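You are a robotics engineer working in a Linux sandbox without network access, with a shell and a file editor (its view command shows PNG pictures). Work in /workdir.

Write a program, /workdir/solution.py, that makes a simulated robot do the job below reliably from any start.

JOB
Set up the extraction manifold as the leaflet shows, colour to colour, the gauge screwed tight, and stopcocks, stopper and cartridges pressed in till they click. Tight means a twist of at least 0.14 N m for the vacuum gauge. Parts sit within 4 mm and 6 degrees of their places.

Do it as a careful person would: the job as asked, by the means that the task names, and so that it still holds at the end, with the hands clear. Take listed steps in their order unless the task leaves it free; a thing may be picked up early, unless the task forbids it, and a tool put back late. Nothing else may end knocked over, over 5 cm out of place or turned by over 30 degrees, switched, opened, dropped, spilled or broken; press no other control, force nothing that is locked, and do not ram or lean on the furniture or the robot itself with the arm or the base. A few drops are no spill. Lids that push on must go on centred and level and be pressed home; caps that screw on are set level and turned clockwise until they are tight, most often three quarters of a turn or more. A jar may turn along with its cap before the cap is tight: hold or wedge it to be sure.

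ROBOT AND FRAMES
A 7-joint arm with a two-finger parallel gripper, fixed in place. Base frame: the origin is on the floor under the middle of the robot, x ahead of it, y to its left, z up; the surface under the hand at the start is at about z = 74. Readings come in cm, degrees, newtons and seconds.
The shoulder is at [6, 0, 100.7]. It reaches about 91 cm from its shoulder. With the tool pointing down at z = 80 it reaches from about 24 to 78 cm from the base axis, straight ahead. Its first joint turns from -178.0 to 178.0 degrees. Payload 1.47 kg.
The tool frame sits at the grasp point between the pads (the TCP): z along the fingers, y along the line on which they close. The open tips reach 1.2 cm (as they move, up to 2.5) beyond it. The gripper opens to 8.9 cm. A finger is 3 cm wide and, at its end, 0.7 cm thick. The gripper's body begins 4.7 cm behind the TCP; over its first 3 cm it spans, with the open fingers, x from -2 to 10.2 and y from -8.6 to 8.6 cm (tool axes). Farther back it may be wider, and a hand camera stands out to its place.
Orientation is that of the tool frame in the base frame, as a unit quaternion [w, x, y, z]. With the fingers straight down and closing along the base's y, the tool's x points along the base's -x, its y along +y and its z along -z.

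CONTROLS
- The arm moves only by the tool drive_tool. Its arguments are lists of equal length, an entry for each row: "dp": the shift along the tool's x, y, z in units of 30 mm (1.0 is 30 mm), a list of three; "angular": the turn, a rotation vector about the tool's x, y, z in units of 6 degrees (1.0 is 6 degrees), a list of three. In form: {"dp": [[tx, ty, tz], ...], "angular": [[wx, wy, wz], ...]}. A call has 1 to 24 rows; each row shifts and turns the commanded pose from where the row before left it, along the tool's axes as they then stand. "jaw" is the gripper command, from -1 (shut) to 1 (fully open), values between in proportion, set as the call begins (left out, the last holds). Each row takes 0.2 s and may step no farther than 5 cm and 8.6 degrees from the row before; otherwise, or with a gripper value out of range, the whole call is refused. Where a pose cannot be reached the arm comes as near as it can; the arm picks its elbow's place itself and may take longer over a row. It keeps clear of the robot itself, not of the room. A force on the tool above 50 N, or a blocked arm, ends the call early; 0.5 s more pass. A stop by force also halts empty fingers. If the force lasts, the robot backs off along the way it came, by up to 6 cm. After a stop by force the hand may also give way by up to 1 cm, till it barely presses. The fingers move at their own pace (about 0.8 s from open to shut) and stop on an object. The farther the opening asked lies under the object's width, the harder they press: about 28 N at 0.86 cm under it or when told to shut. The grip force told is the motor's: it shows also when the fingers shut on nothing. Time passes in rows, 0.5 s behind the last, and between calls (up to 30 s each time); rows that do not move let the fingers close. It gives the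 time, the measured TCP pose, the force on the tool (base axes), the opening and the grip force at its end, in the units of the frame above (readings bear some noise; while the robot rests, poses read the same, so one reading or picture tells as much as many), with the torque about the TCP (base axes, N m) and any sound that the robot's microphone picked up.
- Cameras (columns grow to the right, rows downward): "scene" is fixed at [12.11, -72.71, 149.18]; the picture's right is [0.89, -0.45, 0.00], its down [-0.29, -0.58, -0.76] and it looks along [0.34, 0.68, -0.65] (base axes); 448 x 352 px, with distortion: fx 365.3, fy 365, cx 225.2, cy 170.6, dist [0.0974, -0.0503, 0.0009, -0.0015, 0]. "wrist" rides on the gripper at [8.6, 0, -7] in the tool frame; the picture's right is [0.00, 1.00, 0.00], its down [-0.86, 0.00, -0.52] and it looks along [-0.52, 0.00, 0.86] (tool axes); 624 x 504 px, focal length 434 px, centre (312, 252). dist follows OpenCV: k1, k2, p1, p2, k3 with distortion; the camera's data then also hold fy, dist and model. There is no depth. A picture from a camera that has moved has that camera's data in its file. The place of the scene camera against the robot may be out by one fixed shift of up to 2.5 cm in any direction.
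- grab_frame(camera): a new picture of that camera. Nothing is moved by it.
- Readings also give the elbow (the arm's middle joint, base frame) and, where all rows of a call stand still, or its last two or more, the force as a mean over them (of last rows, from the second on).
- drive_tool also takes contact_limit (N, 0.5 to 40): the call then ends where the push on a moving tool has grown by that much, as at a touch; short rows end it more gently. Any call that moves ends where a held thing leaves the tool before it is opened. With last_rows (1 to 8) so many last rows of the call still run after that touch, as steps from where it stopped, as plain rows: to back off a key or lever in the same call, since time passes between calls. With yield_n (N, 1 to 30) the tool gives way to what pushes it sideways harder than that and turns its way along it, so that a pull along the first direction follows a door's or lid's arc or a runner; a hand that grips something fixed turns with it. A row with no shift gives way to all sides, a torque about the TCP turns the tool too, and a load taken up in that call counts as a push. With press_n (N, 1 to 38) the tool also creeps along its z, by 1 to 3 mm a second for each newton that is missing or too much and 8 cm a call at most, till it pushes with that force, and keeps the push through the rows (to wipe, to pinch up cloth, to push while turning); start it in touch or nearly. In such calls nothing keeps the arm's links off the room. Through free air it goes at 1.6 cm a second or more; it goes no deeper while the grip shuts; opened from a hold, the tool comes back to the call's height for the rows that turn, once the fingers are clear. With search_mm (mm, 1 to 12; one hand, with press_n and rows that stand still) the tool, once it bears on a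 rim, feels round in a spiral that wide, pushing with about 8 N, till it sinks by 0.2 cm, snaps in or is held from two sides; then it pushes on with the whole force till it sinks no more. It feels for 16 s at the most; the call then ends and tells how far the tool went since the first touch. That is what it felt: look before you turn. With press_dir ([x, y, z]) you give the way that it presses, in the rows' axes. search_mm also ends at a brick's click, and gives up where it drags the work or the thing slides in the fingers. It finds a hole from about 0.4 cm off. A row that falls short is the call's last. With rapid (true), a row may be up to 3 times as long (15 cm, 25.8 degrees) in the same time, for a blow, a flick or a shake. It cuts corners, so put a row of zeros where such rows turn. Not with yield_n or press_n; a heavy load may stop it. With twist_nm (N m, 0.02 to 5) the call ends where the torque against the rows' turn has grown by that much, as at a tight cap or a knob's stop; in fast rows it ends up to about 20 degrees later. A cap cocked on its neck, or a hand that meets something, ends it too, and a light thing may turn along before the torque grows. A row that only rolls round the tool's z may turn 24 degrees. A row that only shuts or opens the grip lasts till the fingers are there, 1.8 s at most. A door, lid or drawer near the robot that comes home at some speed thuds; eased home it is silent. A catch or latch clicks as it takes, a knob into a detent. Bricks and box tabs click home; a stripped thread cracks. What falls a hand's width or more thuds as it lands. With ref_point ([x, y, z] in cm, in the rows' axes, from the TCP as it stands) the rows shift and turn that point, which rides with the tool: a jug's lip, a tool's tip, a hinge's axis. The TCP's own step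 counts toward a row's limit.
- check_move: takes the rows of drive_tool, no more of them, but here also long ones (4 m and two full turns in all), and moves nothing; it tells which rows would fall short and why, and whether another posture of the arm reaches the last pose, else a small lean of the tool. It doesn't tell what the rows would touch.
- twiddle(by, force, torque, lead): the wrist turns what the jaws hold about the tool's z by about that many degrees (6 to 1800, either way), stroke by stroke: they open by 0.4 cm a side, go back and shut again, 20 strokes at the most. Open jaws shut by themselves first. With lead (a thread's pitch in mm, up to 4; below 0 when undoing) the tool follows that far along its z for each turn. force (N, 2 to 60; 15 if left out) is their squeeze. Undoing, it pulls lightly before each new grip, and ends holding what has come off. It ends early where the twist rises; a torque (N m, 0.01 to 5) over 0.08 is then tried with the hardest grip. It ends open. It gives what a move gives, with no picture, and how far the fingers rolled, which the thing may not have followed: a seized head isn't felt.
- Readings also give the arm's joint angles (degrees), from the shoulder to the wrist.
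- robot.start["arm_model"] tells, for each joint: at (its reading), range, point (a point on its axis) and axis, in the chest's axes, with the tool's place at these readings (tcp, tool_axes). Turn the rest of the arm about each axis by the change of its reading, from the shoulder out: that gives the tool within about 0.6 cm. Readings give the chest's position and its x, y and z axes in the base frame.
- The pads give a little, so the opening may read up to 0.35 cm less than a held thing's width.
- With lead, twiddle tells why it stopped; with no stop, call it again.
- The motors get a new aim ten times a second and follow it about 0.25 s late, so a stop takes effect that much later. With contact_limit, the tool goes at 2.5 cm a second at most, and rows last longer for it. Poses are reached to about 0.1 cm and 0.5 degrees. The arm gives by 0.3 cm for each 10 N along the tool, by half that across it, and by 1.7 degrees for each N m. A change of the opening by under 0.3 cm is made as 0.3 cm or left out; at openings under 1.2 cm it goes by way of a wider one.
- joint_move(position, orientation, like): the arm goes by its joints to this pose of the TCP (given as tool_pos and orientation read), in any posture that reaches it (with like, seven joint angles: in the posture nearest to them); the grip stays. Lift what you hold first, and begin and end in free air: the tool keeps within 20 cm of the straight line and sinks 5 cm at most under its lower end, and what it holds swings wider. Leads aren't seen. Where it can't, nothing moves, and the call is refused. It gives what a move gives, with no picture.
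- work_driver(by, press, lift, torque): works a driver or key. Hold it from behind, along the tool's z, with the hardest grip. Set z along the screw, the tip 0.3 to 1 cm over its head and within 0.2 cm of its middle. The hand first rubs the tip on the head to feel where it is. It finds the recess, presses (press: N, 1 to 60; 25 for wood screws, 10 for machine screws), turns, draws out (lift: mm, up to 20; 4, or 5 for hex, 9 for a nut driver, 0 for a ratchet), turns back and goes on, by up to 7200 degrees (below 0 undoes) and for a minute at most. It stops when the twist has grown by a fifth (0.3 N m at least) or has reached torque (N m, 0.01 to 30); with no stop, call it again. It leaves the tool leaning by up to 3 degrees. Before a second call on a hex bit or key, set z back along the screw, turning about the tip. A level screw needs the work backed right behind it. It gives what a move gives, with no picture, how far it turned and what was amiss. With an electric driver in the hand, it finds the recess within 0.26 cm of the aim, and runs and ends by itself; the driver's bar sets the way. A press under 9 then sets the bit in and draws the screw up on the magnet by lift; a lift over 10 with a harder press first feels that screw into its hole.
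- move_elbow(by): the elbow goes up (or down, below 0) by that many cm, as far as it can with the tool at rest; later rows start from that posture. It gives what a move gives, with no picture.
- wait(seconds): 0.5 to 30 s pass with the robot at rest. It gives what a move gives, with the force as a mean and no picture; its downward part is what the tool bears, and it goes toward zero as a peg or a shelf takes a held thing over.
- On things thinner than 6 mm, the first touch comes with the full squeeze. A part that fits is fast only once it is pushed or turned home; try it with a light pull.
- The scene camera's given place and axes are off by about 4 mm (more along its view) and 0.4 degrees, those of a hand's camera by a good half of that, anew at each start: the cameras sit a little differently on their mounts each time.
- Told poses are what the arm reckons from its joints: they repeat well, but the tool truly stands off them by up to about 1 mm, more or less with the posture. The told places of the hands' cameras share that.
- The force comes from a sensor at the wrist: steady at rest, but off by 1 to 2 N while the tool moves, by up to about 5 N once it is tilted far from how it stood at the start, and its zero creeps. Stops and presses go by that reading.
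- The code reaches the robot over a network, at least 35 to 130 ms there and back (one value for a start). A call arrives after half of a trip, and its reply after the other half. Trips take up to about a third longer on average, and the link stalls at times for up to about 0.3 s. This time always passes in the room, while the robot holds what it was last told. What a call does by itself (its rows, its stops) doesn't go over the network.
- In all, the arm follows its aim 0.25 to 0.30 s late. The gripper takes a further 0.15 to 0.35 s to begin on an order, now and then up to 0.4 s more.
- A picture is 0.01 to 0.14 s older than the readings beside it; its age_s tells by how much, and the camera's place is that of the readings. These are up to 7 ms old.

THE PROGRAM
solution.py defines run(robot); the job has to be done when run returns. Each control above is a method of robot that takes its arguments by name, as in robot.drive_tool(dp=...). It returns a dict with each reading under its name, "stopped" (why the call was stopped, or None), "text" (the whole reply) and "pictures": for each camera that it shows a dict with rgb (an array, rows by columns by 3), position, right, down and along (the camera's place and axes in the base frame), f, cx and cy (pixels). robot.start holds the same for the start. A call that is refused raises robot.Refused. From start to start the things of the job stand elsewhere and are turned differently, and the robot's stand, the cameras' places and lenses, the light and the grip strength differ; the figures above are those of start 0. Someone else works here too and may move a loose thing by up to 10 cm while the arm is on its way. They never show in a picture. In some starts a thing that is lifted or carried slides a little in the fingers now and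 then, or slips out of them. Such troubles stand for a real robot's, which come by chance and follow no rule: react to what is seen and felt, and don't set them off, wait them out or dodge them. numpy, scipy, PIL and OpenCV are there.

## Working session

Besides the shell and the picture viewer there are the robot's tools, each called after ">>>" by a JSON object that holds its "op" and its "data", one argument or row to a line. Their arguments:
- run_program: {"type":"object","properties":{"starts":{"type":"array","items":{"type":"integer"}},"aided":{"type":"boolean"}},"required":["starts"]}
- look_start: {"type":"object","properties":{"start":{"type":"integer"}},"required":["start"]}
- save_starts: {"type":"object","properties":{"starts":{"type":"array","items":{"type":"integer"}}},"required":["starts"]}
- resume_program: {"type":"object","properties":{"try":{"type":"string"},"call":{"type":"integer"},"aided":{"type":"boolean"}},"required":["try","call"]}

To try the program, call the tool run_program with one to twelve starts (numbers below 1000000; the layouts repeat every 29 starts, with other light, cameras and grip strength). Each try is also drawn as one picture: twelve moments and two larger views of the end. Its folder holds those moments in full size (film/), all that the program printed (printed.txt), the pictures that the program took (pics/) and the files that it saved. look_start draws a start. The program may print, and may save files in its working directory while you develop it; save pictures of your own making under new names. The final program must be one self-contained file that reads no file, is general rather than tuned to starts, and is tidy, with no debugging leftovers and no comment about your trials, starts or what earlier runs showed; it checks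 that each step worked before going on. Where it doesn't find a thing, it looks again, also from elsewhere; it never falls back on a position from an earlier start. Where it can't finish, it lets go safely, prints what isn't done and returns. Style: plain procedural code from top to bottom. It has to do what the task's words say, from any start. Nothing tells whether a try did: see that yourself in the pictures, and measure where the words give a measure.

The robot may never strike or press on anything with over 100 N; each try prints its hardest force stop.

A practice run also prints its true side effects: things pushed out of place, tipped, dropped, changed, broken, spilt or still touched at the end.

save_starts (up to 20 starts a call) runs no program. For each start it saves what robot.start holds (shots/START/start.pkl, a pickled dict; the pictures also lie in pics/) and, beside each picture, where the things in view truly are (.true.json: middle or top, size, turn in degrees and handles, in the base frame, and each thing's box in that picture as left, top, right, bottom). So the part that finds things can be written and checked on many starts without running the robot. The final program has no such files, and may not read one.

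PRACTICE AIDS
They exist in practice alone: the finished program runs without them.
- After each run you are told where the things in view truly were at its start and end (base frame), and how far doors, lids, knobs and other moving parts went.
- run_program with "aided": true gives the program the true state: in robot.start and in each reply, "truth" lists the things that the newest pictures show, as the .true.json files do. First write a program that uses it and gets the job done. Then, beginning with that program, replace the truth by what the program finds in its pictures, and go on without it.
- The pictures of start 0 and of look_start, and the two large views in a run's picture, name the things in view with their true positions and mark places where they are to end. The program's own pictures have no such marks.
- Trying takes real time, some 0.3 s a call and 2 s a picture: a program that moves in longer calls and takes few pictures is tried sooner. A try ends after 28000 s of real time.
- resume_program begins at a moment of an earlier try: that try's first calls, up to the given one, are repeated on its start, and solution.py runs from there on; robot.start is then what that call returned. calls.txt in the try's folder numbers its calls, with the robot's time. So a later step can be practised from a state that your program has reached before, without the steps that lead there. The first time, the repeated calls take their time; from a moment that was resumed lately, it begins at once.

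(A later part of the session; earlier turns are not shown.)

```bash
cd /workdir; cat src/d_motion.py src/e_looking.py
```

```text
# ---------------------------------------------------------------- moving

OPEN = 3.0    # with this much room all round, the arm may swing by its joints
WIDE = 8.88   # the jaws' full opening
STILL = [[0.0, 0.0, 0.0]]


def note(text):  #DBG
    STATE.setdefault("log", []).append(f"{STATE.get('calls', 0)} t{STATE['reading']['t']:.0f} {text}")  #DBG
    if "robot" in STATE: open("log.txt", "a").write(STATE["log"][-1] + "\n")  #DBG
  #DBG
  #DBG
def order(control, **arguments):
    """Give the robot an order, listen for a click, and notice if the load has slipped out."""
    try:
        reply = STATE["reading"] = getattr(STATE["robot"], control)(**arguments)
    except STATE["robot"].Refused as refusal:
        raise ValueError(f"a move was refused: {refusal}") from None
    STATE["calls"] = STATE.get("calls", 0) + 1  #DBG
    if reply.get("stopped") or reply.get("heard"): note(f"{control}: {str(reply.get('stopped'))[:60]} heard {reply.get('heard')} F{reply['ft_force']} at {reply['tool_pos']}")  #DBG
    STATE["clicked"] |= "snap" in str(reply.get("heard"))
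    name = STATE["held"]
    if name:
        THINGS[name] = tool_pose() @ STATE["grip"]
        if reply["finger_gap"] < 0.5 or "left the tool" in str(reply["stopped"]):
            STATE["held"] = None
            mark_fallen(name, True)
            raise RuntimeError(f"the {name} slipped out of the fingers")
    return reply


def set_jaws(gap):
    if abs(gap - STATE["reading"]["finger_gap"]) > 0.25:
        order("drive_tool", dp=STILL, angular=STILL, jaw=float(np.clip(2 * gap / WIDE - 1, -1, 1)))


def follow(poses, **options):
    """Drive the tool through these poses, one for each row; tells whether it got to the end."""
    for first in range(0, len(poses), 24):
        chain = [tool_pose()] + poses[first:first + 24]
        steps = [inverse(a) @ b for a, b in zip(chain, chain[1:])]
        if order("drive_tool", dp=[(step[:3, 3] / 3).tolist() for step in steps],
                 angular=[(turn_between(np.eye(4), step) / 6).tolist() for step in steps], **options)["stopped"]:
            return False
    return True


def line(start, end, step):
    spin = turn_between(start, end)
    count = int(max(apart(start, end) / step, np.linalg.norm(spin) / 5)) + 1
    return [shift((end - start)[:3, 3] * share) @ start @ turn(spin, share)
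            for share in np.arange(1, count + 1) / count]


def glide(goal, step=1.5, **options):
    return follow(line(tool_pose(), goal, step), **options)


def settle(goal, point=(0, 0, 2)):
    """Go to a pose nearby and correct it till this point of the tool is truly there."""
    for _ in range(3):
        if not glide(goal, 0.5, contact_limit=6):
            return False
        if np.linalg.norm(apply(tool_pose(), point) - apply(goal, point)) < 0.05:
            break
    return True


def room_at(boxes, pose, joints=None):
    """The room left round the hand as it is now, and round what it holds."""
    load = apply(STATE["grip"], load_points(STATE["held"])) if STATE["held"] else None
    return clearance(boxes, pose, STATE["reading"]["finger_gap"], load, joints)


def way_out(boxes, pose):
    """The nearest pose in the open to which a straight line leads from here, or the roomiest such."""
    first = room_at(boxes, pose)
    inward, back = -way(bearing(pose[:3, 3])[0]), -pose[:3, 2]
    ends = [(min(first, OPEN), 0, pose)]
    for cost, direction in enumerate([Z, Z + back, back, Z + inward, Z + 3 * inward] * int(first < OPEN)):
        for length in range(1, 25):
            end = shift(unit(direction) * length) @ pose
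            room = room_at(boxes, end)
            if room < min(first, 0.3) - 0.3 or room == -9 and length > 2:
                break
            ends.append((min(room, OPEN), -length - 2 * cost, end))
            if room >= OPEN:
                break
    return max(ends, key=lambda end: end[:2])[2]


def raised(pose, height):
    """The posture for this pose higher up, and as much nearer the robot as the arm needs; or None."""
    inward = -way(bearing(pose[:3, 3])[0])
    options = (posture(shift(Z * height + inward * nearer) @ pose) for nearer in (0, 3, 6, 10, 15, 20, -5))
    return next((joints for joints in options if joints is not None), None)


def swing(start, end):
    """The postures on the way from one to the other, a few degrees apart."""
    return np.linspace(start, end, 2 + int(np.degrees(np.abs(end - start).max()) / 3))[1:]


def legs(start, end):
    """The postures that split a swing so that, in each leg, the tool keeps close to a straight line."""
    path = np.array([forward(joints)[0][:3, 3] for joints in np.linspace(start, end, 9)])
    if np.linalg.norm(path - np.linspace(path[0], path[-1], 9), axis=1).max() < 4:
        return [end]
    return legs(start, (start + end) / 2) + legs((start + end) / 2, end)


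def ladder(joints, is_clear):
    """Postures that take the tool straight up from this one, as far as that is clear."""
    rungs = [joints]
    while len(rungs) < 9:
        higher = solve(shift(3 * Z) @ forward(rungs[-1])[0], rungs[-1])
        if higher is None or not all(map(is_clear, swing(rungs[-1], higher))):
            break
        rungs.append(higher)
    return rungs


def explore(start, end, is_clear):
    """Grow two trees of clear postures at random till they meet; gives the postures between their roots."""
    random, room = np.random.default_rng(0), np.radians([20, 35, 15, 35, 40, 40, 30])
    ladders = ladder(start, is_clear), ladder(end, is_clear)
    low = np.maximum(np.vstack(ladders).min(0) - room, ARM["limits"][:, 0] + 0.1)
    high = np.minimum(np.vstack(ladders).max(0) + room, ARM["limits"][:, 1] - 0.1)
    trees = [[rungs[:i + 1] for i in range(len(rungs))] for rungs in ladders]
    for attempt in range(3000):
        target = random.uniform(low, high)
        for tree, steps in zip(trees[::(-1) ** attempt], (4, 99)):
            branch = min(tree, key=lambda branch: np.linalg.norm(branch[-1] - target))
            reached = list(itertools.takewhile(is_clear, swing(branch[-1], target)[:steps]))
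            if not reached:
                break
            target = reached[-1]
            tree.append(branch + [target])
        if np.allclose(trees[0][-1][-1], trees[1][-1][-1]):
            return trees[0][-1][1:] + trees[1][-1][-2:0:-1]
    raise RuntimeError("there is no clear way for the arm")


def plan_swings(boxes, goal):
    """Poses and postures that lead clear of everything from the present one to the goal."""
    here, start, end = tool_pose(), joint_angles(), posture(goal)
    ends = [(start, room_at(boxes, here, start)), (end, room_at(boxes, goal, end))]

    def is_clear(joints):
        offs = [np.degrees(np.abs(joints - one).max()) for one, _ in ends]
        needed = min(OPEN - 1, *[room - 0.4 + off / 30 for off, (_, room) in zip(offs, ends)])
        return room_at(boxes, forward(joints)[0], joints) > needed and mast_room(joints) > -3

    def joined(*stops):
        return all(stop is not None for stop in stops) and all(
            is_clear(joints) for a, b in zip(stops, stops[1:]) for joints in swing(a, b))

    def routes():
        yield []
        for extra in (2, 6, 12):
            over = [raised(pose, max(here[2, 3], goal[2, 3]) + extra - pose[2, 3]) for pose in (here, goal)]
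            yield from (over[:1], over[1:], over)

    stops = next((route for route in routes() if joined(start, *route, end)), None)
    if stops is None:
        stops, rest = [], explore(start, end, is_clear) + [end]
        while len(rest) > 1:
            last = next((i for i in range(len(rest))[::-1] if joined(([start] + stops)[-1], rest[i])), 0)
            stops, rest = stops + rest[:-1][last:last + 1], rest[last + 1:]
        note(f"way explored {len(stops)}")  #DBG
    stops = [stop for a, b in zip([start] + stops, stops + [end]) for stop in legs(a, b)]
    return [(forward(stop)[0], stop) for stop in stops[:-1]] + [(goal, end)]


def travel(goal):
    """Go out into the open, swing over, and come in to the goal along a straight line."""
    boxes = surroundings()
    if room_at(boxes, goal) < -0.5:
        raise RuntimeError("there is no room for the hand")
    near = apart(tool_pose(), goal) < 16 and np.linalg.norm(turn_between(tool_pose(), goal)) < 20
    needed = min(1.0, room_at(boxes, tool_pose(), joint_angles()) - 0.2, room_at(boxes, goal) - 0.2)
    if not (near and all(room_at(boxes, pose) > needed for pose in line(tool_pose(), goal, 1.5))):
        out = way_out(boxes, tool_pose())
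        if apart(out, tool_pose()) > 0.5 and not glide(out, contact_limit=12):
            raise RuntimeError("the hand met something on its way out")
        for pose, joints in plan_swings(boxes, way_out(boxes, goal)):
            try:
                arrived = not order("joint_move", position=pose[:3, 3].tolist(), orientation=quaternion(pose),
                                    like=np.degrees(joints).tolist())["stopped"]
            except ValueError as error:
                note(f"refused {str(error)[:150]}")  #DBG
                path = [forward(step)[0] for step in swing(joint_angles(), joints)[:-1]] + [pose]
                arrived = follow([part for a, b in zip([tool_pose()] + path, path) for part in line(a, b, 3)])
            if np.degrees(np.abs(joint_angles() - joints).max()) > 6: note(f"deviates {np.degrees(joint_angles()).round()} {np.degrees(joints).round()}")  #DBG
            if not arrived:
                raise RuntimeError("the arm was stopped on its way")
    guard = {"contact_limit": 8} if room_at(boxes, goal) < OPEN else {}
    if apart(tool_pose(), goal) > 0.3 and not glide(goal, **guard):
        raise RuntimeError("the hand met something on its way in")


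# ---------------------------------------------------------------- looking

SURVEYED = ["lid", "rack", "tank", "leaflet", "cartridge stand", "tube stand", "stopcock stand",
            *[f"{colour} {kind}" for kind in ("cartridge", "stopcock") for colour in HUES],
            "gauge", "gauge stand", "stopper"]


def look():
    order("wait", seconds=0.5)
    picture = STATE["robot"].grab_frame(camera="wrist")["pictures"]["wrist"]
    STATE["calls"] += 1  #DBG
    pickle.dump(dict(picture={k: v for k, v in picture.items() if k != "rgb"}, things=THINGS, on=ON, done=DONE, reading={k: v for k, v in STATE["reading"].items() if k not in ("pictures", "truth", "text")}, state={k: v for k, v in STATE.items() if k not in ("robot", "reading", "log", "found")}), open(f"v{STATE['calls']:04d}.pkl", "wb"))  #DBG
    return make_view(picture)


def viewpoint(point, distance, orientation, above):
    """The tool pose that shows a point this many degrees above the middle of the picture."""
    camera = orientation @ STATE["mount"]
    sight = camera[:3, :3] @ [0, -np.sin(np.radians(above)), np.cos(np.radians(above))]
    return shift(point - distance * sight - camera[:3, 3]) @ orientation


def look_at(name, point, distance, tilts=(0, 15, -15, 30), turns=(0, 45, -45, 90, -90), easy=False):
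    """A view of a point of this thing from above, as near to the first choices as there is room for.

    For an easy one, poses come first in which the arm has much room and is not folded up.
    """
    boxes, blinds = surroundings(), surroundings(name, *riders_of(name), *bases_of(name))
    if STATE["held"] in ("rack", "lid"):
        poses = [viewpoint(point, distance + more, turn(Z, spin) @ frame(tool_pose()[:3, :3]), 24)
                 for more in (0, 5, 10, 15) for spin in (0, 30, -30, 60, -60, 90, -90, 135, -135, 180)]
    else:
        distance, above = (distance + 6, 14) if STATE["held"] else (distance, 6)
        choices = [*itertools.product((0, 4, 8, 14), tilts, turns),
                   *itertools.product((0, 8, 14), (0, -15, 15, -30), (0, 45, -45, 90, -90, 135, -135))]
        poses = [viewpoint(point, distance + more, hand(bearing(point)[0] + spin, 25 + tilt), above)
                 for more, tilt, spin in choices]
    for margin, room, fold in [(1.0, OPEN + 1, 155)] * easy + [(1.0, 1.5, 180), (-9.0, 1.5, 180)]:
        for pose in poses:
            sight = np.linspace(point + 2 * Z, (pose @ STATE["mount"])[:3, 3], 30)
            if (distances(blinds, sight).min() > margin and room_at(boxes, pose) > room
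                    and (STATE["held"] or clearance(boxes, pose, WIDE) > room) and posture(pose)[3] < np.radians(fold)):
                travel(pose)
                if not STATE["held"]:
                    set_jaws(WIDE)
                return look()
    raise RuntimeError(f"there is no place from which to see the {name}")


def overview(angle, outer):
    """A view from high up over the table's outer or inner half at this bearing."""
    orientation = hand(angle, 45 if outer else 20)
    eye = ARM["points"][0] * (1, 1, 0) + way(angle) * (55 if outer else 50) + Z * (TABLE + 41)
    travel(shift(eye - apply(orientation, STATE["mount"][:3, 3])) @ orientation)
    if not STATE["held"]:
        set_jaws(WIDE)
    return look()


def survey(offset):
    """Views of the whole table; the tank, which stands in its middle, tells how far it goes each way."""
    views = [overview(angle + offset, outer) for outer, angle in
             ((0, 46), (0, 23), (0, 0), (1, 0), (1, 23), (1, 46))]
    tanks = [THINGS["tank"]] if "tank" in THINGS else find(views, "tank")
    facing = heading(tanks[0][:3, 1]) if tanks else 23.0
    left = [angle + offset for angle in (69, 92) if angle + offset < min(facing + 72, 97)]
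    right = [angle + offset for angle in (-23, -46, -69) if angle + offset > facing - 66]
    stations = ([(1, angle) for angle in left] + [(0, angle) for angle in left[::-1] + right]
                + [(1, angle) for angle in right[::-1] if angle > facing - 52])
    return views + [overview(angle, outer) for outer, angle in stations]


def sightings(views, name, anywhere=False, least=0.55):
    """Where the views may show a thing. One that is part of a stack is found by the stack's plainest member."""
    if name == "leaflet":
        return find_leaflet(views) if "tank" in THINGS else []
    if name not in THINGS:
        return find(views, name)
    root = root_of(name)
    mark = "gauge" if root == "tank" and "gauge" in DONE else root
    old, poses = THINGS[mark], []
    heights = [TABLE if mark == root else old[2, 3] - PARTS["gauge"][2]]
    if mark == root and kind_of(mark) in PARTS and (anywhere or old[2, 3] > TABLE + 2):
        heights = floors()
    for floor in heights:
        for pose in find(views, mark, None if anywhere else middle(mark), floor, least):
            if mark in ("gauge", "gauge stand") and not lying(pose):
                pose = level(pose[:3, 3], heading(old[:3, 0]))
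            elif mark in HOLES and pose[:3, 0] @ old[:3, 0] < 0:
                pose = pose @ turn(Z, 180)
            if mark == root or not lying(pose):
                poses.append(pose @ inverse(old) @ THINGS[name])
    return poses


def notice(views, known):
    """Measure what is close to a lying part. Someone may have moved others: note those now plainly elsewhere."""
    around, loose = apply(THINGS[known], load_points(known)), lying(THINGS[known])
    for name in SURVEYED:
        if name in THINGS and name not in (known, "leaflet", "tank", STATE["held"], *ON):
            moved = [pose for pose in sightings(views, name, least=0.8)[:1] if apart(pose, THINGS[name]) > 1.5]
            close = loose and distances(stack([(THINGS[name], BOXES[kind_of(name)][0])]), around).min() < 2.5
            if (moved or close) and not measure(views, name, least=0.6) and moved and measure(views, name, moved, 0.65):
                print(f"The {name} has been moved.")


def rides(name):
    """Whether a thing is found by what it stands on. The closed lid is not, since it hides the tank."""
    return name in ON and not (name == "lid" and name in DONE)


def inspect(name):
    """Take a close look at a thing and measure it; tells whether it was there."""
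    kind = kind_of(name)
    if kind in ("tank", "brass"):
        point, distance = ((3, 0, 11), 29) if kind == "tank" else (GAUGE_PORT, 20)
        views = [look_at(name, apply(THINGS[name], point), distance)]
    elif kind in PARTS and kind != "gauge" and name in ON:
        views = [look_at(name, THINGS[name][:3, 3] - 2 * Z, 20, (30, -25, 15, 40))]
    else:
        views = [look_at(name, middle(name), 22 if kind in PARTS else 28, easy=True)]
    guesses = [] if rides(name) else sightings(views, name)
    found = measure(views, name, guesses + [THINGS[name]])
    notice(views, name)
    return found


def locate(name):
    """Make a thing's pose exact. Where it has gone, look farther and farther afield."""
    if name == "tank" and "lid" in DONE:
        name = "lid"
    if inspect(name):
        return
    if rides(name):
        locate(ON[name])
        if inspect(name) or name in ("brass", *DONE):
            return
        mark_fallen(name, False)
    root = root_of(name)
    for offset in (None, 11, -5):
        note(f"searching {name} {offset}")  #DBG
        views = [look_at(name, middle(name), 34, easy=True)] if offset is None else survey(offset)
        for pose in sightings(views, name, anywhere=True):
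            move_to(root, pose @ inverse(THINGS[name]) @ THINGS[root])
            if inspect(name):
                return
    raise RuntimeError(f"the {name} is not to be found")


def look_across(stand, height, tilts):
    """A slanting view that shows the things in a stand side by side."""
    locate(stand)
    point = THINGS[stand][:3, 3] + height * Z
    across = wrap(2 * (heading(THINGS[stand][:3, 1]) - bearing(point)[0])) / 2
    return look_at(stand, point, 26, tilts, (across, across / 2, 0))


def colour_at(view, colour, point, radius):
    """How much of this colour the view shows on the near side of an upright part, round this point of its axis."""
    near = heading(camera_of(view)[:3, 3] - point)
    points = [point + radius * way(near + aside) + Z * up for aside in (-25, 0, 25) for up in (-0.3, 0.3)]
    return np.nan_to_num(read(view, colour, np.array([points]))).mean()


def search_stand(name):
    """Look for a part in the holes of its stand."""
    for stand in [base for base in sockets_for(name) if base in HOLES]:
        view = look_across(stand, 4, (30, 40, -25, 20))
        measure([view], stand)
        guesses = [THINGS[stand] @ seat for seat in seats(name, stand) if heading(seat[:3, 0]) == 0]
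        guesses = [pose for pose in guesses if name == "stopper"
                   or colour_at(view, colour_of(name), pose[:3, 3] - 1.5 * Z, PARTS[kind_of(name)][0]) > 0.4]
        if guesses and measure([view], name, guesses):
            ON[name] = stand


def take_stock():
    """Find everything on the table and in the stands, and the free places between the things."""
    for offset in (0, 11, -5):
        views = survey(offset)
        for name in [name for name in SURVEYED if name not in THINGS]:
            for pose in sightings(views, name)[:1]:
                THINGS[name] = pose
                if name == "tank":
                    THINGS["brass"], ON["brass"] = pose, "tank"
        for name in [name for name in SURVEYED if name not in THINGS and kind_of(name) in CLICKING]:
            search_stand(name)
        missing = [name for name in SURVEYED if name not in (*THINGS, "leaflet", "gauge stand", "cartridge stand")]
        if not missing:
            break
    else:
        raise RuntimeError("not found: " + ", ".join(missing))
    if "gauge stand" in THINGS or not lying(THINGS["gauge"]):    # where it is not seen, the gauge may stand in it
        place = THINGS.get("gauge stand", THINGS["gauge"])
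        THINGS["gauge stand"] = level((*place[:2, 3], TABLE), heading(THINGS["stopcock stand"][:3, 0]))
    points = np.vstack([apply(THINGS[name], corners(BOXES[kind_of(name)][0])) for name in THINGS])
    THINGS["table's end"] = THINGS["tank"] @ shift(X * (apply(inverse(THINGS["tank"]), points)[:, 0].max() + 12))
    hull = cv2.convexHull(np.float32(points[:, :2]))
    grid = spots(np.arange(-30, 80, 3.0), np.arange(-70, 80, 3.0), TABLE)
    STATE["spots"] = np.array([spot for spot in grid if 34 < bearing(spot)[1] < 66
                               and cv2.pointPolygonTest(hull, spot[:2].tolist(), True) > 4])


def calibrate():
    """Work out how the camera truly sits on the hand, from several views of one row of holes."""
    name = "stopcock stand"
    for _ in range(3):
        STATE["correction"] = np.eye(4)
        locate(name)
        views = [look_at(name, middle(name), 22, (tilt, tilt / 2, 0), (spin, 0.7 * spin, 0.4 * spin))
                 for spin, tilt in ((0, -25), (70, -15), (110, 15), (0, 25), (-70, -15), (-110, 15))]
        pose, share = fit(views, name, level(THINGS[name][:3, 3] * (1, 1, 0) + Z * TABLE, heading(THINGS[name][:3, 0])),
                          np.eye(3), (1, 1, 0.1, 0.3, 0.3, 3), (16, 12, 8, 5, 3, 2, 2), calibrate=True)
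        note(f"calibrate {share:.2f} {pose[:3, 3].round(2)} {STATE['correction'][:3, 3].round(2)}")  #DBG
        if share > 0.75:
            move_to(name, pose)
            return
    raise RuntimeError("the camera could not be calibrated")


def read_tubes():
    """Tell from the coloured bands which tube stands in which hole."""
    stand, places = "tube stand", HOLES["tube stand"][0]
    for tilts in ((30, 40, 20), (-25, -15), (20, 10)):
        view = look_across(stand, 8, tilts)
        shown = {colour: [colour_at(view, colour, apply(THINGS[stand], (x, 0, 8.4)), 0.8) for x in places]
                 for colour in HUES}
        colours = max(itertools.permutations(HUES), key=lambda row: sum(shown[row[i]][i] for i in range(5)))
        note(f"tubes {colours} {[round(float(shown[c][i]), 2) for i, c in enumerate(colours)]}")  #DBG
        if all(shown[colour][i] > 0.5 for i, colour in enumerate(colours)):
            for colour, x in zip(colours, places):
                THINGS[f"{colour} tube"], ON[f"{colour} tube"] = THINGS[stand] @ shift((x, 0, 10.5)), stand
            return
    raise RuntimeError("the tubes' colours could not be read")
```

```bash
cd /workdir; cat src/f_planning.py src/h_steps.py
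```

```text
# ---------------------------------------------------------------- choosing how to hold and where to put

# How far the fingers come down a standing part and along a lying one; their pitches and offsets on a standing one.
FROM_ABOVE = {"tube": 2.0, "gauge": 1.9, "stopcock": 0.7, "stopper": 1.3, "cartridge": 4.05}
FROM_BEHIND = {"tube": 2.5, "gauge": 1.4, "stopcock": 0.4, "stopper": 0.45, "cartridge": 2.9}
SLANTS = {"tube": list(itertools.product((0, 10, 20, -10), (0, 0.5, -0.5))),
          "gauge": [(0, 0), (20, 0), (40, 0), (-20, 0)], "stopcock": [(0, 0)], "stopper": [(0, 0)],
          "cartridge": [(-30, 2.15), (-38, 1.75), (-45, 1.4)]}    # these keep beside its flange
FINS = {"rack": (11.3, 4.0, 2.8, 2.8), "lid": (6.6, 4.4, 1.25, 2.2)}    # height, length, grip on faces and on ends
LOOSE = 0.9    # how far the jaws open to let go


def depth_in(name, base):
    return SEATS[kind_of(name), kind_of(base)][1] if base else 0.0


def holding(point, orientation, width, cost, fitting):
    """A hold that has the fingers' lowest part at this point. A fitting one lets the part be put in its seat."""
    corner = 1.6 * np.sign(np.round(orientation[2, 0], 2))
    return dict(tool=shift(point) @ orientation @ shift((corner, 0, -fingertip(width))),
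                width=width, cost=cost, fitting=fitting)


def holds(name):
    """The ways to take a thing as it now rests, in the frame of its site, the plainest first."""
    kind, pose = kind_of(name), THINGS[name]
    if kind in FINS:
        top, length, on_faces, on_ends = FINS[kind]
        return [holding(Z * (top - grip), hand(angle + side, pitch), width, cost + abs(pitch) / 15, True)
                for pitch in (0, 12, 24, 36, 48, -12, -24) for side in (0, 180)
                for angle, width, grip, cost in ((90, 1.2, on_faces, 0), (0, length, on_ends, 2))]
    radius, body, length = PARTS[kind]
    if not lying(pose):
        pitch_0, aside_0 = SLANTS[kind][0]
        return [holding(-Z * FROM_ABOVE[kind] + way(angle) * aside, hand(angle, pitch), 2 * radius,
                        abs(pitch - pitch_0) / 5 + abs(aside - aside_0) / 2
                        + abs(wrap(angle - 180)) / 10 * (kind == "stopcock"), True)
                for pitch, aside in SLANTS[kind] for angle in range(0, 360, 15)]
    low = -Z * (LYING[kind][0] - max(0.1, radius - 1) - 0.1 * (pose[2, 3] > TABLE + 2.5))
    found = [holding(X * FROM_BEHIND[kind] + low, hand(0, pitch), 2 * radius, abs(pitch - 60) / 5, True)
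             for pitch in ((60, 52, 66, 45) if body > 4 else (60, 66, 54))]
    across = 2.05 if kind == "stopcock" and abs(pose[2, 0]) < 0.6 else 2 * radius
    waist = {"stopcock": 2.0, "cartridge": 3.6}.get(kind, body / 2)
    for angle, pitch in itertools.product(range(0, 360, 15), (0, 10, 20, 40, 55, -10, -20, -27, -35)):
        sine, cosine = np.abs(way(angle)[1::-1])
        endwise = length * sine + across * cosine < (across + 3.2 * sine) / max(cosine, 0.01)
        width = length * sine + across * cosine if endwise else (across + 3.2 * sine) / cosine
        cost = abs(pitch) / 20 + 12 * sine * cosine + 3 * endwise
        insets = (0, 1.1, -1.1) if pitch == 0 else (0.2 * np.sign(pitch), 11 / pitch, 21 / pitch)
        alongs = (0,) if endwise or body < 3 else (0, 1, -1) if body < 4 else (0, 1.2, -1.2, 2.2, -2.2)
        found += [holding(X * (length / 2 if endwise else waist + along) + low - inset * way(angle), hand(angle, pitch),
                          width, cost + abs(along) + abs(inset), False)
                  for inset in insets for along in alongs if width < 8]
    return found


def effort(boxes, pose, gap, away):
    """How awkward it is for the hand to be at this pose and to draw away from it; infinite if it cannot."""
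    room = np.inf
    for share in (0, 1, 0.5, 0.2):
        room = min(room, clearance(boxes, shift(away * share) @ pose, gap, low=True))
        if room < -0.05:
            return np.inf
    *_, twist, bend, roll = np.degrees(posture(pose))
    strain = (abs(twist) + abs(roll)) / 120 + np.clip((35 - bend) / 20, 0, 2)
    return 3 * max(0, 0.6 - room) + 0.5 * max(0, 2 - room) + strain


def rate(boxes, pose, hold):
    """The hold on a thing at this pose, with the opening and the way in that suit it best, and its whole cost."""
    tool, best = site(pose) @ hold["tool"], dict(hold, cost=np.inf)
    if clearance(boxes, tool, hold["width"] + 0.6, low=True) < -0.05:
        return best
    failures = sum(apart(tool, old) < 0.8 and np.linalg.norm(turn_between(tool, old)) < 5 for old in STATE["failed"])
    for slant, (play, extra) in itertools.product((0, 1, 9), ((1.4, 0), (0.9, 1), (0.6, 2))):
        cost = hold["cost"] + 5 * failures + extra + min(slant, 2)
        if best["cost"] > cost + 1:
            away, opening = 5 * unit(Z - slant * tool[:3, 2]), min(hold["width"] + play, WIDE)
            cost += effort(boxes, tool, opening, away)
            if cost < best["cost"]:
                best = dict(hold, cost=cost, opening=opening, away=away)
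    return best


def rank(boxes, pose, options, margin):
    """The holds that come within this margin of the best, rated and in order."""
    rated, least = [], np.inf
    for hold in sorted(options, key=lambda hold: hold["cost"]):
        if hold["cost"] < least + margin:
            rated.append(rate(boxes, pose, hold))
            least = min(least, rated[-1]["cost"])
    return sorted(rated, key=lambda hold: hold["cost"])


def best_seat(name, grip, width, base):
    """The seat in this base that is easiest to reach with this grip: its cost and its pose there."""
    upright_only = base == home_of(name) and kind_of(name) in ("gauge", "stopcock")
    if base not in THINGS or (kind_of(name), kind_of(base)) not in SEATS or upright_only and grip[2, 2] > -0.99:
        return np.inf, None
    boxes, away, best = surroundings(name), Z * (depth_in(name, base) + 4), (np.inf, None)
    for seat in seats(name, base):
        cost = effort(boxes, THINGS[base] @ seat @ inverse(grip), width + LOOSE, away)
        if base == "stopcock stand" and cost < best[0]:    # it is to be taken again with its knob to the camera
            again = holding(-Z * FROM_ABOVE["stopcock"], hand(180), 1.2, 0, True)["tool"]
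            cost += min(effort(boxes, THINGS[base] @ seat @ again, 2.6, 5 * Z), 8)
        best = min(best, (cost, seat), key=lambda one: one[0])
    return best


def best_spot(name, grip, width, rest, next_hold):
    """A free place on the table for a thing that rested like this, where the next hold on it comes easy."""
    boxes, load, best = surroundings(name), load_points(name), (np.inf, None)
    centre = corners(BOXES[kind_of(name)][0]).mean(0)
    here = apply(rest, centre) * (1, 1, 0)
    if lying(rest):
        here[2] = at_rest(name, rest)[2, 3] - LYING[kind_of(name)][0] - TABLE
    places = STATE["spots"] * (1, 1, 0)
    costs = (np.linalg.norm(places - here, axis=1) / 40
             + np.maximum(0, 5 - distances(boxes, STATE["spots"] + Z)) / 2
             + 4 * sum(np.linalg.norm((places - old)[:, :2], axis=1) < 5 for old in STATE["tried"]))
    for first, spot in sorted(zip(costs, places), key=lambda one: one[0])[:60]:
        for spin in range(0, 360, 30):
            pose = level(spot, bearing(spot)[0] + spin - heading(site(rest)[:3, 0])) @ shift(-here) @ rest
            if first + 1 < best[0] and distances(boxes, apply(pose, load)).min() > 1.5:
                cost = first + effort(boxes, site(pose) @ next_hold["tool"], next_hold["width"] + 1.4, 5 * Z)
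                if cost < best[0]:
                    cost += effort(boxes, pose @ inverse(grip), width + LOOSE, 5 * Z)
                    best = min(best, (cost, pose), key=lambda one: one[0])
    return best


def best_move(name, aside):
    """The cost of the best hold on a thing, that hold, the base to take it to and its pose there."""
    pose, options = THINGS[name], holds(name)
    boxes = surroundings(name) if kind_of(name) in PARTS else surroundings()
    fitting = rank(boxes, pose, [hold for hold in options if hold["fitting"]], 6)
    best, home = (np.inf, None, None, None), home_of(name)
    stand = [(4, f"{kind_of(name)} stand")] * (kind_of(name) != "cartridge")
    for detour, base in [(0, home), *stand, (10 + 3 * len(STATE["tried"]), None)]:
        stays = base == ON.get(name, "") and (base != home or kind_of(name) == "stopcock")
        if best[0] < detour or stays or base is None and name in ON or base and aside:
            continue
        ranked = fitting if base or kind_of(name) in FINS else rank(
            boxes, pose, [hold for hold in options if not hold["fitting"]], 0)
        for tried, hold in enumerate(ranked):
            if detour + hold["cost"] >= best[0] or best[0] < np.inf and tried > (12 if base else 1):
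                break
            grip = inverse(site(pose) @ hold["tool"]) @ pose
            cost, seat = (best_seat(name, grip, hold["width"], base) if base
                          else best_spot(name, grip, hold["width"], pose, options[0]))
            best = min(best, (detour + hold["cost"] + cost, hold, base, seat), key=lambda one: one[0])
    return best


def plan(name, aside=False):
    """The next move of a thing, or one that only sets it aside: hold, base (None for the table) and pose there."""
    for ease, berth in ((1, 0.15), (0, 0.15), (0, -0.25)):
        ARM.update(ease=ease, berth=berth)
        cost, hold, base, seat = best_move(name, aside)
        if cost < np.inf:
            note(f"plan {name} -> {base} cost {cost:.1f} ease {ease} berth {berth} hold {hold['cost']:.1f} w{hold['width']:.1f} pitch {np.degrees(np.arcsin(hold['tool'][2, 0])):.0f} head {heading(hold['tool'][:3, 0]):.0f} seat {seat[:3, 3].round(1)} {heading(site(seat)[:3, 0]):.0f}")  #DBG
            ARM["ease"] -= 0.2    # leeway for the small corrections that come on the way
            return hold, base, seat
    return None


def neighbours(name):
    """The other parts that lie close to a thing, the nearest first."""
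    around = apply(THINGS[name], load_points(name))
    gaps = {other: distances(stack([(pose, BOXES[kind_of(other)][0])]), around).min()
            for other, pose in THINGS.items() if other != name and lying(pose)}
    return [other for other in sorted(gaps, key=gaps.get) if gaps[other] < 5]


# ---------------------------------------------------------------- the job

STEPS = ["gauge", "rack", *[f"{colour} tube" for colour in HUES], "lid", "stopper",
         *[f"{colour} {kind}" for kind in ("stopcock", "cartridge") for colour in HUES]]


def advance(name):
    """Take a part one move nearer its place: home, to a stand on the way, or to a handier place on the table."""
    if is_home(name) and kind_of(name) in ("stopper", "cartridge"):
        push_home(name)
    elif not is_home(name) or kind_of(name) in ("gauge", "stopcock"):
        move = plan(name)
        if move:
            carry(name, *move)
        elif name == "lid" and bearing(THINGS[name][:3, 3])[1] > 70:
            pull_lid_near()
        else:
            make_room(name)
        return move is not None and move[1] != home_of(name)
    return False


def install(name):
    """Move a part till it is home. After any trouble, look at it afresh."""
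    kind, troubles, seen, STATE["tried"] = kind_of(name), 0, False, []
    for _ in range(24):
        try:
            if STATE["held"]:
                put_back(STATE["held"])
            if not seen and (troubles or home_of(name) in ("tank", "brass")):
                locate("tank")
            if kind == "tube" and name not in THINGS:
                read_tubes()
            if not seen:
                locate(name)
            seen = advance(name)
            if kind in ("rack", "tube", "lid") and is_home(name):
                DONE.add(name)
        except (RuntimeError, ValueError) as trouble:
            print(f"At the {name}: {trouble}.")
            note(f"TROUBLE {name}: {trouble}")  #DBG
            troubles, seen = troubles + 1 + 4 * ("to be found" in str(trouble)), False
        if name in DONE:
            return
        if troubles > 9:
            break
    raise RuntimeError(f"the {name} could not be put in its place")


def stand_clear():
    """Set down what is still held and take the hand away from the work."""
    try:
        if STATE["held"]:
            put_back(STATE["held"])
        overview(bearing(THINGS["tank"][:3, 3])[0] if "tank" in THINGS else 0, False)
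    except (RuntimeError, ValueError) as trouble:
        print(f"While standing clear: {trouble}.")


def run(robot):
    STATE.update(robot=robot, reading=robot.start, held=None, clicked=False, turned=False, failed=[],
                 correction=np.eye(4))
    STATE["mount"] = inverse(tool_pose()) @ told_camera(robot.start["pictures"]["wrist"])
    load_arm(robot.start)
    try:
        take_stock()
        note("survey done")  #DBG
        calibrate()
        for name in STEPS:
            note(f"=== {name}")  #DBG
            install(name)
    except (RuntimeError, ValueError) as trouble:
        print(f"Stopped: {trouble}.")
    stand_clear()
    undone = [name for name in STEPS if name not in DONE]
    print("Not done: " + ", ".join(undone) if undone else "The manifold is set up.")
```

```bash
cd /workdir; cat src/g_handling.py
```

```text
# ---------------------------------------------------------------- taking and putting

HOPS = [(0, 0), (1, 0), (-1, 0), (0, 1), (0, -1), (2, 0), (-2, 0), (1, 1), (-1, -1), (1, -1), (-1, 1), (3, 0), (-3, 0)]
THREAD = 0.45    # how far the gauge sinks as it is screwed in


def rise(height):
    if not glide(shift(Z * height) @ tool_pose(), 0.6, contact_limit=12):
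        raise RuntimeError("the hand met something as it rose")


def lower(goal, mouth=0.0):
    """Go straight down to a little under a pose till something is felt, slowly at the mouth and at the end."""
    height, poses = (tool_pose() - goal)[2, 3], []
    while height > -0.35:
        height -= 0.06 if height < 0.7 or abs(height - mouth) < 0.55 else 0.3
        poses.append(shift(Z * height) @ goal)
    return not follow(poses, contact_limit=3)


def press(force, rows=6):
    """Push straight down with this force, giving way to the sides."""
    order("drive_tool", dp=STILL * rows, angular=STILL * rows, press_n=force, yield_n=2,
          press_dir=(-tool_pose()[2, :3]).tolist())
    note(f"press {force} F{STATE['reading']['ft_force']} at {THINGS[STATE['held']][:3, 3].round(2) if STATE['held'] else 0}")  #DBG


def grasp(name, hold):
    """Come in over a thing, look once more and close the jaws on it."""
    set_jaws(hold["opening"])
    before = site(THINGS[name])
    travel(shift(hold["away"]) @ before @ hold["tool"])
    if not measure([look()], name):
        locate(name)
        set_jaws(hold["opening"])
    spun = np.linalg.norm(turn_between(before, site(THINGS[name])))
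    if apart(before, THINGS[name]) > 1 or spun > (40 if name in ON else 20):
        raise RuntimeError(f"the {name} was not where it had been")
    goal = site(THINGS[name]) @ hold["tool"]
    STATE["failed"].append(goal)
    travel(shift(hold["away"]) @ goal)
    glide(shift(0.1 * hold["away"]) @ goal, 0.5, contact_limit=4)
    if hold["fitting"] and lying(THINGS[name]) and name != "gauge" and lower(goal):
        error = Z * np.clip((tool_pose() - goal)[2, 3] + 0.18, -0.2, 0.2)
        note(f"touch {(tool_pose() - goal)[2, 3] + 0.18:.2f}")  #DBG
        THINGS[name], goal = shift(error) @ THINGS[name], shift(error) @ goal
    settle(goal)
    if apart(tool_pose(), goal) > (0.35 if hold["fitting"] else 0.6):
        raise RuntimeError(f"the fingers met something beside the {name}")
    gap = order("drive_tool", dp=STILL, angular=STILL, jaw=-1)["finger_gap"]
    note(f"gap {gap} for {hold['width']}")  #DBG
    if gap < 0.5 or hold["fitting"] and not -0.5 < gap - hold["width"] < 0.3:
        set_jaws(hold["opening"])
        raise RuntimeError(f"the fingers did not get a true hold on the {name}")
    error = inverse(tool_pose()) @ goal    # the jaws centre and square the thing; the rest of the error stays
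    grip = shift(error[:3, 3] * (1, 0, 1)) @ turn(Y, turn_between(np.eye(4), error)[1]) @ inverse(goal) @ THINGS[name]
    STATE.update(held=name, grip=grip, width=max(gap, hold["width"] - 0.2), rest=THINGS[name], source=ON.pop(name, None))


def let_go(base):
    name, STATE["held"] = STATE["held"], None
    if base:
        ON[name] = base
    set_jaws(STATE["width"] + LOOSE)
    rise(5)


def check_handle(view, name):
    """Measure the held stopcock. If it has spun in the fingers, it has to be taken afresh."""
    before = THINGS[name]
    scores = [handle_score(view, name, before @ turn(Z, spin)) for spin in range(0, 360, 6)]
    note(f"handle gain {max(scores[3:-2]) - scores[0]:.0f} at {6 * np.argmax(scores)}")  #DBG
    measure([view], name)
    if max(scores[3:-2]) > scores[0] + 100 or abs(turn_between(before, THINGS[name])[2]) > 10:
        STATE["failed"].pop()
        raise RuntimeError(f"the {name} has turned in the fingers")


def line_up(name, base, seat):
    """Bring the held part over its seat, and measure both with the hand turned as it will be."""
    def hover():
        return shift(Z * (depth_in(name, base) + 1.5)) @ THINGS[base] @ seat @ inverse(STATE["grip"])

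    def lookout(higher):
        """The nearest pose, if there is one, that shows the seat's mouth from this much over the hovering one."""
        mouth, boxes = apply(THINGS[base] @ seat, Z * (depth_in(name, base) - length)), surroundings()
        poses = [viewpoint(mouth, distance, frame(hover()[:3, :3]), 20) for distance in (16, 19, 22, 26, 30, 35)]
        return [pose for pose in poses if (pose - hover())[2, 3] > higher and room_at(boxes, pose) > 1.5][:1]

    if base == "tank":
        dial = THINGS["gauge"]
        view = look_at("gauge", dial[:3, 3], 24)
        in_view = np.isfinite(read(view, "light", apply(dial, circle(0, 0, 2))[None])).all()
        if in_view and (not measure([view], "gauge") or apart(dial, THINGS["gauge"]) > 0.4):
            raise RuntimeError("the tank was not where it had been")
        travel(hover())
        measure([look()], name)
        return travel(hover())
    length, guide = PARTS[kind_of(name)][2], "lid" if kind_of(base) == "stopcock" else base
    if root_of(base) == "tank":    # someone may have moved the manifold, so look from over its top first
        if not lookout(length - depth_in(name, base) + 0.5): note("way none high N")  #DBG
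        for pose in lookout(length - depth_in(name, base) + 0.5):
            travel(pose)
            if not measure([look()], guide):
                locate(guide)
    for _ in range(2):
        views = []
        for pose in lookout(-9) + [hover()]:
            travel(pose)
            views.append(look())
        if (kind_of(name), base) == ("stopcock", "lid"):
            check_handle(views[-1], name)
        else:
            measure(views[-1:], name)
        if measure(views, guide) and (base == guide or measure(views, base)):
            return None
        locate(guide)
    raise RuntimeError(f"the {base} could not be measured")


def sink(name, target):
    """Press the held part lightly for as long as it sinks; gives its height over the target."""
    before, height = np.inf, (THINGS[name] - target)[2, 3]
    while 0.15 < height < before - 0.1:
        press(7, min(24, 5 + int(3 * height)))
        before, height = height, (THINGS[name] - target)[2, 3]
    return height


def press_till_click(name, forces):
    for force in forces:
        if not STATE["clicked"]:
            press(force)
    press(2, 4)
    if STATE["clicked"]:
        DONE.add(name)
    return STATE["clicked"]


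def stands_loose(name, target):
    """Whether a stopper or stopcock that has not clicked is so far in its socket that it can be let go."""
    if kind_of(name) == "cartridge" or not measure([look()], name):
        return False
    off = apply(THINGS[name] - target, -Z * PARTS[kind_of(name)][2])
    note(f"loose {off.round(2)}")  #DBG
    return np.hypot(*off[:2]) < 0.35 and abs(off[2]) < 0.3


def insert(name, base, seat):
    """Lower the held part into its seat; where it meets the rim, feel round for the hole and try to each side."""
    kind, thread, STATE["clicked"] = kind_of(name), THREAD * (base == "brass"), False
    depth, target = depth_in(name, base) - thread, shift(Z * thread) @ THINGS[base] @ seat
    end, inside = -Z * (PARTS[kind][2] if kind in PARTS else 0), min(0.4, depth / 2)
    for hop in HOPS[:5] if kind in CLICKING else HOPS:
        goal, tip = target @ inverse(STATE["grip"]), apply(STATE["grip"], end)
        goal = shift(apply(turn(Z, heading(goal[:3, 0])), (*hop, 0)) * 0.25) @ goal
        settle(shift(Z * (depth + 0.35)) @ goal, tip)
        lower(goal, depth)
        note(f"hop {hop} h{(THINGS[name] - target)[2, 3]:.2f} off {(apply(tool_pose(), tip) - apply(goal, tip))[:2].round(2)}")  #DBG
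        height = sink(name, target)
        if height > inside and kind in CLICKING:
            order("drive_tool", dp=STILL * 4, angular=STILL * 4, press_n=9, search_mm=2.5,
                  press_dir=(-tool_pose()[2, :3]).tolist())
            note(f"search h{(THINGS[name] - target)[2, 3]:.2f} off {(apply(tool_pose(), tip) - apply(goal, tip))[:2].round(2)}")  #DBG
            height = sink(name, target)
        if kind not in CLICKING or base in HOLES:
            if height < inside:
                return
        elif -0.9 < height < depth - 0.2 or STATE["clicked"]:
            if press_till_click(name, (12, 18, 24, 30)) or stands_loose(name, target):
                return
        rise(max(depth + 0.6 - (THINGS[name] - target)[2, 3], 0.5))
        measure([look()], name)
    raise RuntimeError(f"the {name} would not go into the {base}")


def push_home(name):
    """Press on the top of a part that stands loose in its socket with the shut fingertips, till it clicks."""
    boxes = surroundings(name)
    goal = min((shift(THINGS[name][:3, 3]) @ hand(angle) @ shift(-Z * fingertip(0)) for angle in range(0, 360, 15)),
               key=lambda pose: effort(boxes, pose, 0, 4 * Z))
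    travel(shift(3 * Z) @ goal)
    set_jaws(0)
    settle(shift(0.6 * Z) @ goal)
    STATE["clicked"] = False
    lower(goal)
    clicked = press_till_click(name, (15, 22, 29, 36))
    rise(4)
    if not clicked:
        raise RuntimeError(f"the {name} did not click")


def screw_tight():
    """Turn the gauge till the twist is well over what is asked. If it binds at once, it is askew: undo it."""
    STATE["held"], ON["gauge"], rolled, tight = None, "brass", 0, False
    for _ in range(4):
        if not tight:
            reply = order("twiddle", by=1080, force=15, torque=0.2, lead=1)
            rolled, tight = rolled + reply["fingers rolled"], "rose to the torque" in str(reply["stopped"])
            note(f"twiddle {rolled} {reply['stopped']}")  #DBG
    if tight and rolled < 200 and not STATE["turned"]:
        order("twiddle", by=-rolled - 120, force=25, lead=-1)
        set_jaws(STATE["width"] + LOOSE)
    elif tight:
        DONE.add("gauge")
    STATE["turned"] = True
    rise(5)


def put(name, base, seat):
    """Set the held thing into a seat of this base, or down on the table; let go, and see how it stands."""
    if base is None:
        seat = site(seat) @ inverse(site(STATE["rest"])) @ STATE["rest"]
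        goal = seat @ inverse(STATE["grip"])
        STATE["tried"].append(seat[:3, 3])
        travel(shift(2.5 * Z) @ goal)
        lower(goal)
    else:
        line_up(name, base, seat)
        insert(name, base, seat)
    if base == "brass":
        screw_tight()
    else:
        let_go(base)
    THINGS[name] = THINGS[base] @ seat if base else seat
    if not measure([look()], name) and name not in DONE:
        locate(name)
    if base: note(f"seated {name} {(inverse(THINGS[base] @ seat) @ THINGS[name])[:3, 3].round(2)} {turn_between(THINGS[base] @ seat, THINGS[name]).round(1)}")  #DBG
    if kind_of(name) in CLICKING and name not in DONE and is_home(name):
        push_home(name)


def carry(name, hold, base, seat):
    """Take a thing and put it in a seat. Unless all of that works, the hold stays on the list of failed ones."""
    grasp(name, hold)
    rise(depth_in(name, STATE["source"]) + 0.8)
    put(name, base, seat)
    STATE["failed"].pop()


def put_back(name):
    """Set the held thing down where it is safe: in the stand that it came from, or on the table."""
    base = STATE["source"]
    if base:
        cost, seat = best_seat(name, STATE["grip"], STATE["width"], base)
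    else:
        same = dict(tool=inverse(site(STATE["rest"])) @ STATE["rest"] @ inverse(STATE["grip"]), width=STATE["width"])
        cost, seat = best_spot(name, STATE["grip"], STATE["width"], STATE["rest"], same)
    try:
        if cost < np.inf:
            put(name, base, seat)
    finally:
        if STATE["held"]:
            put(name, None, STATE["rest"])


def pull_lid_near():
    """Pinch an end port of the lid, whose grip is out of reach, and slide it toward the robot."""
    pose, boxes, load = THINGS["lid"], surroundings("lid"), load_points("lid")
    hold = rank(boxes, pose, [holding((x, 0, 4.15), hand(angle, pitch), 1.3, pitch / 15, False) for x in (-8.5, 8.5)
                              for angle in range(0, 360, 15) for pitch in (24, 36, 48, 60)], 0)[0]
    for length, aside in itertools.product((12, 8, 4), (0, 25, -25, 50, -50)):
        slide = -length * way(bearing(pose[:3, 3])[0] + aside)
        if hold["cost"] < np.inf and all(
                distances(boxes, apply(shift(slide * share) @ pose, load)).min() > 1.5
                and clearance(boxes, shift(slide * share) @ pose @ hold["tool"], 2.5) > 0.5 for share in (0.3, 0.6, 1)):
            grasp("lid", hold)
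            glide(shift(slide + 0.1 * Z) @ tool_pose(), 0.5, contact_limit=10)
            return let_go(None)
    raise RuntimeError("the lid is out of reach")


def make_room(name):
    """Set aside a part that lies in the way of the hand."""
    for other in neighbours(name):
        locate(other)
        move = plan(other, aside=True)
        if move:
            return carry(other, *move)
    raise RuntimeError(f"there is no way to take the {name}")
```

```bash
cd /workdir/dev; time python t_dry.py 0 9 2>&1 | tail -15
```

```text
0 165s robot 930s g:H0 r:H1 rt:H3 yt:H3 gt:H2 bt:H3 pt:H2 l:H7 s:T14,H2 rs:T18,w2,S6,H0^119(15s) ys:T14,S7,H2(17s) gs:S12,H2(12s) bs:T14,S7,w2,H1(14s) ps:T14,S6,H2(14s) rc:T13,H2,wN yc:T13,w2,H3^119 gc:T16,H3^109(12s) bc:T22,H2^109(20s) pc:H5^109
9 152s robot 908s g:H0 r:H1 rt:H3 yt:H3 gt:H2 bt:H3 pt:H3 l:H2 s:T22,H2 rs:T14,S7,H0 ys:T13,S7,H2(14s) gs:T14,S7,H2(15s) bs:T14,S7,H1(15s) ps:T16,S7,H2(14s) rc:T22,H1,wN yc:H6^110 gc:T15,H3 bc:T20,H2 pc:T14,w2,H2^113
real	5m18.376s
user	5m15.120s
sys	0m0.079s
```

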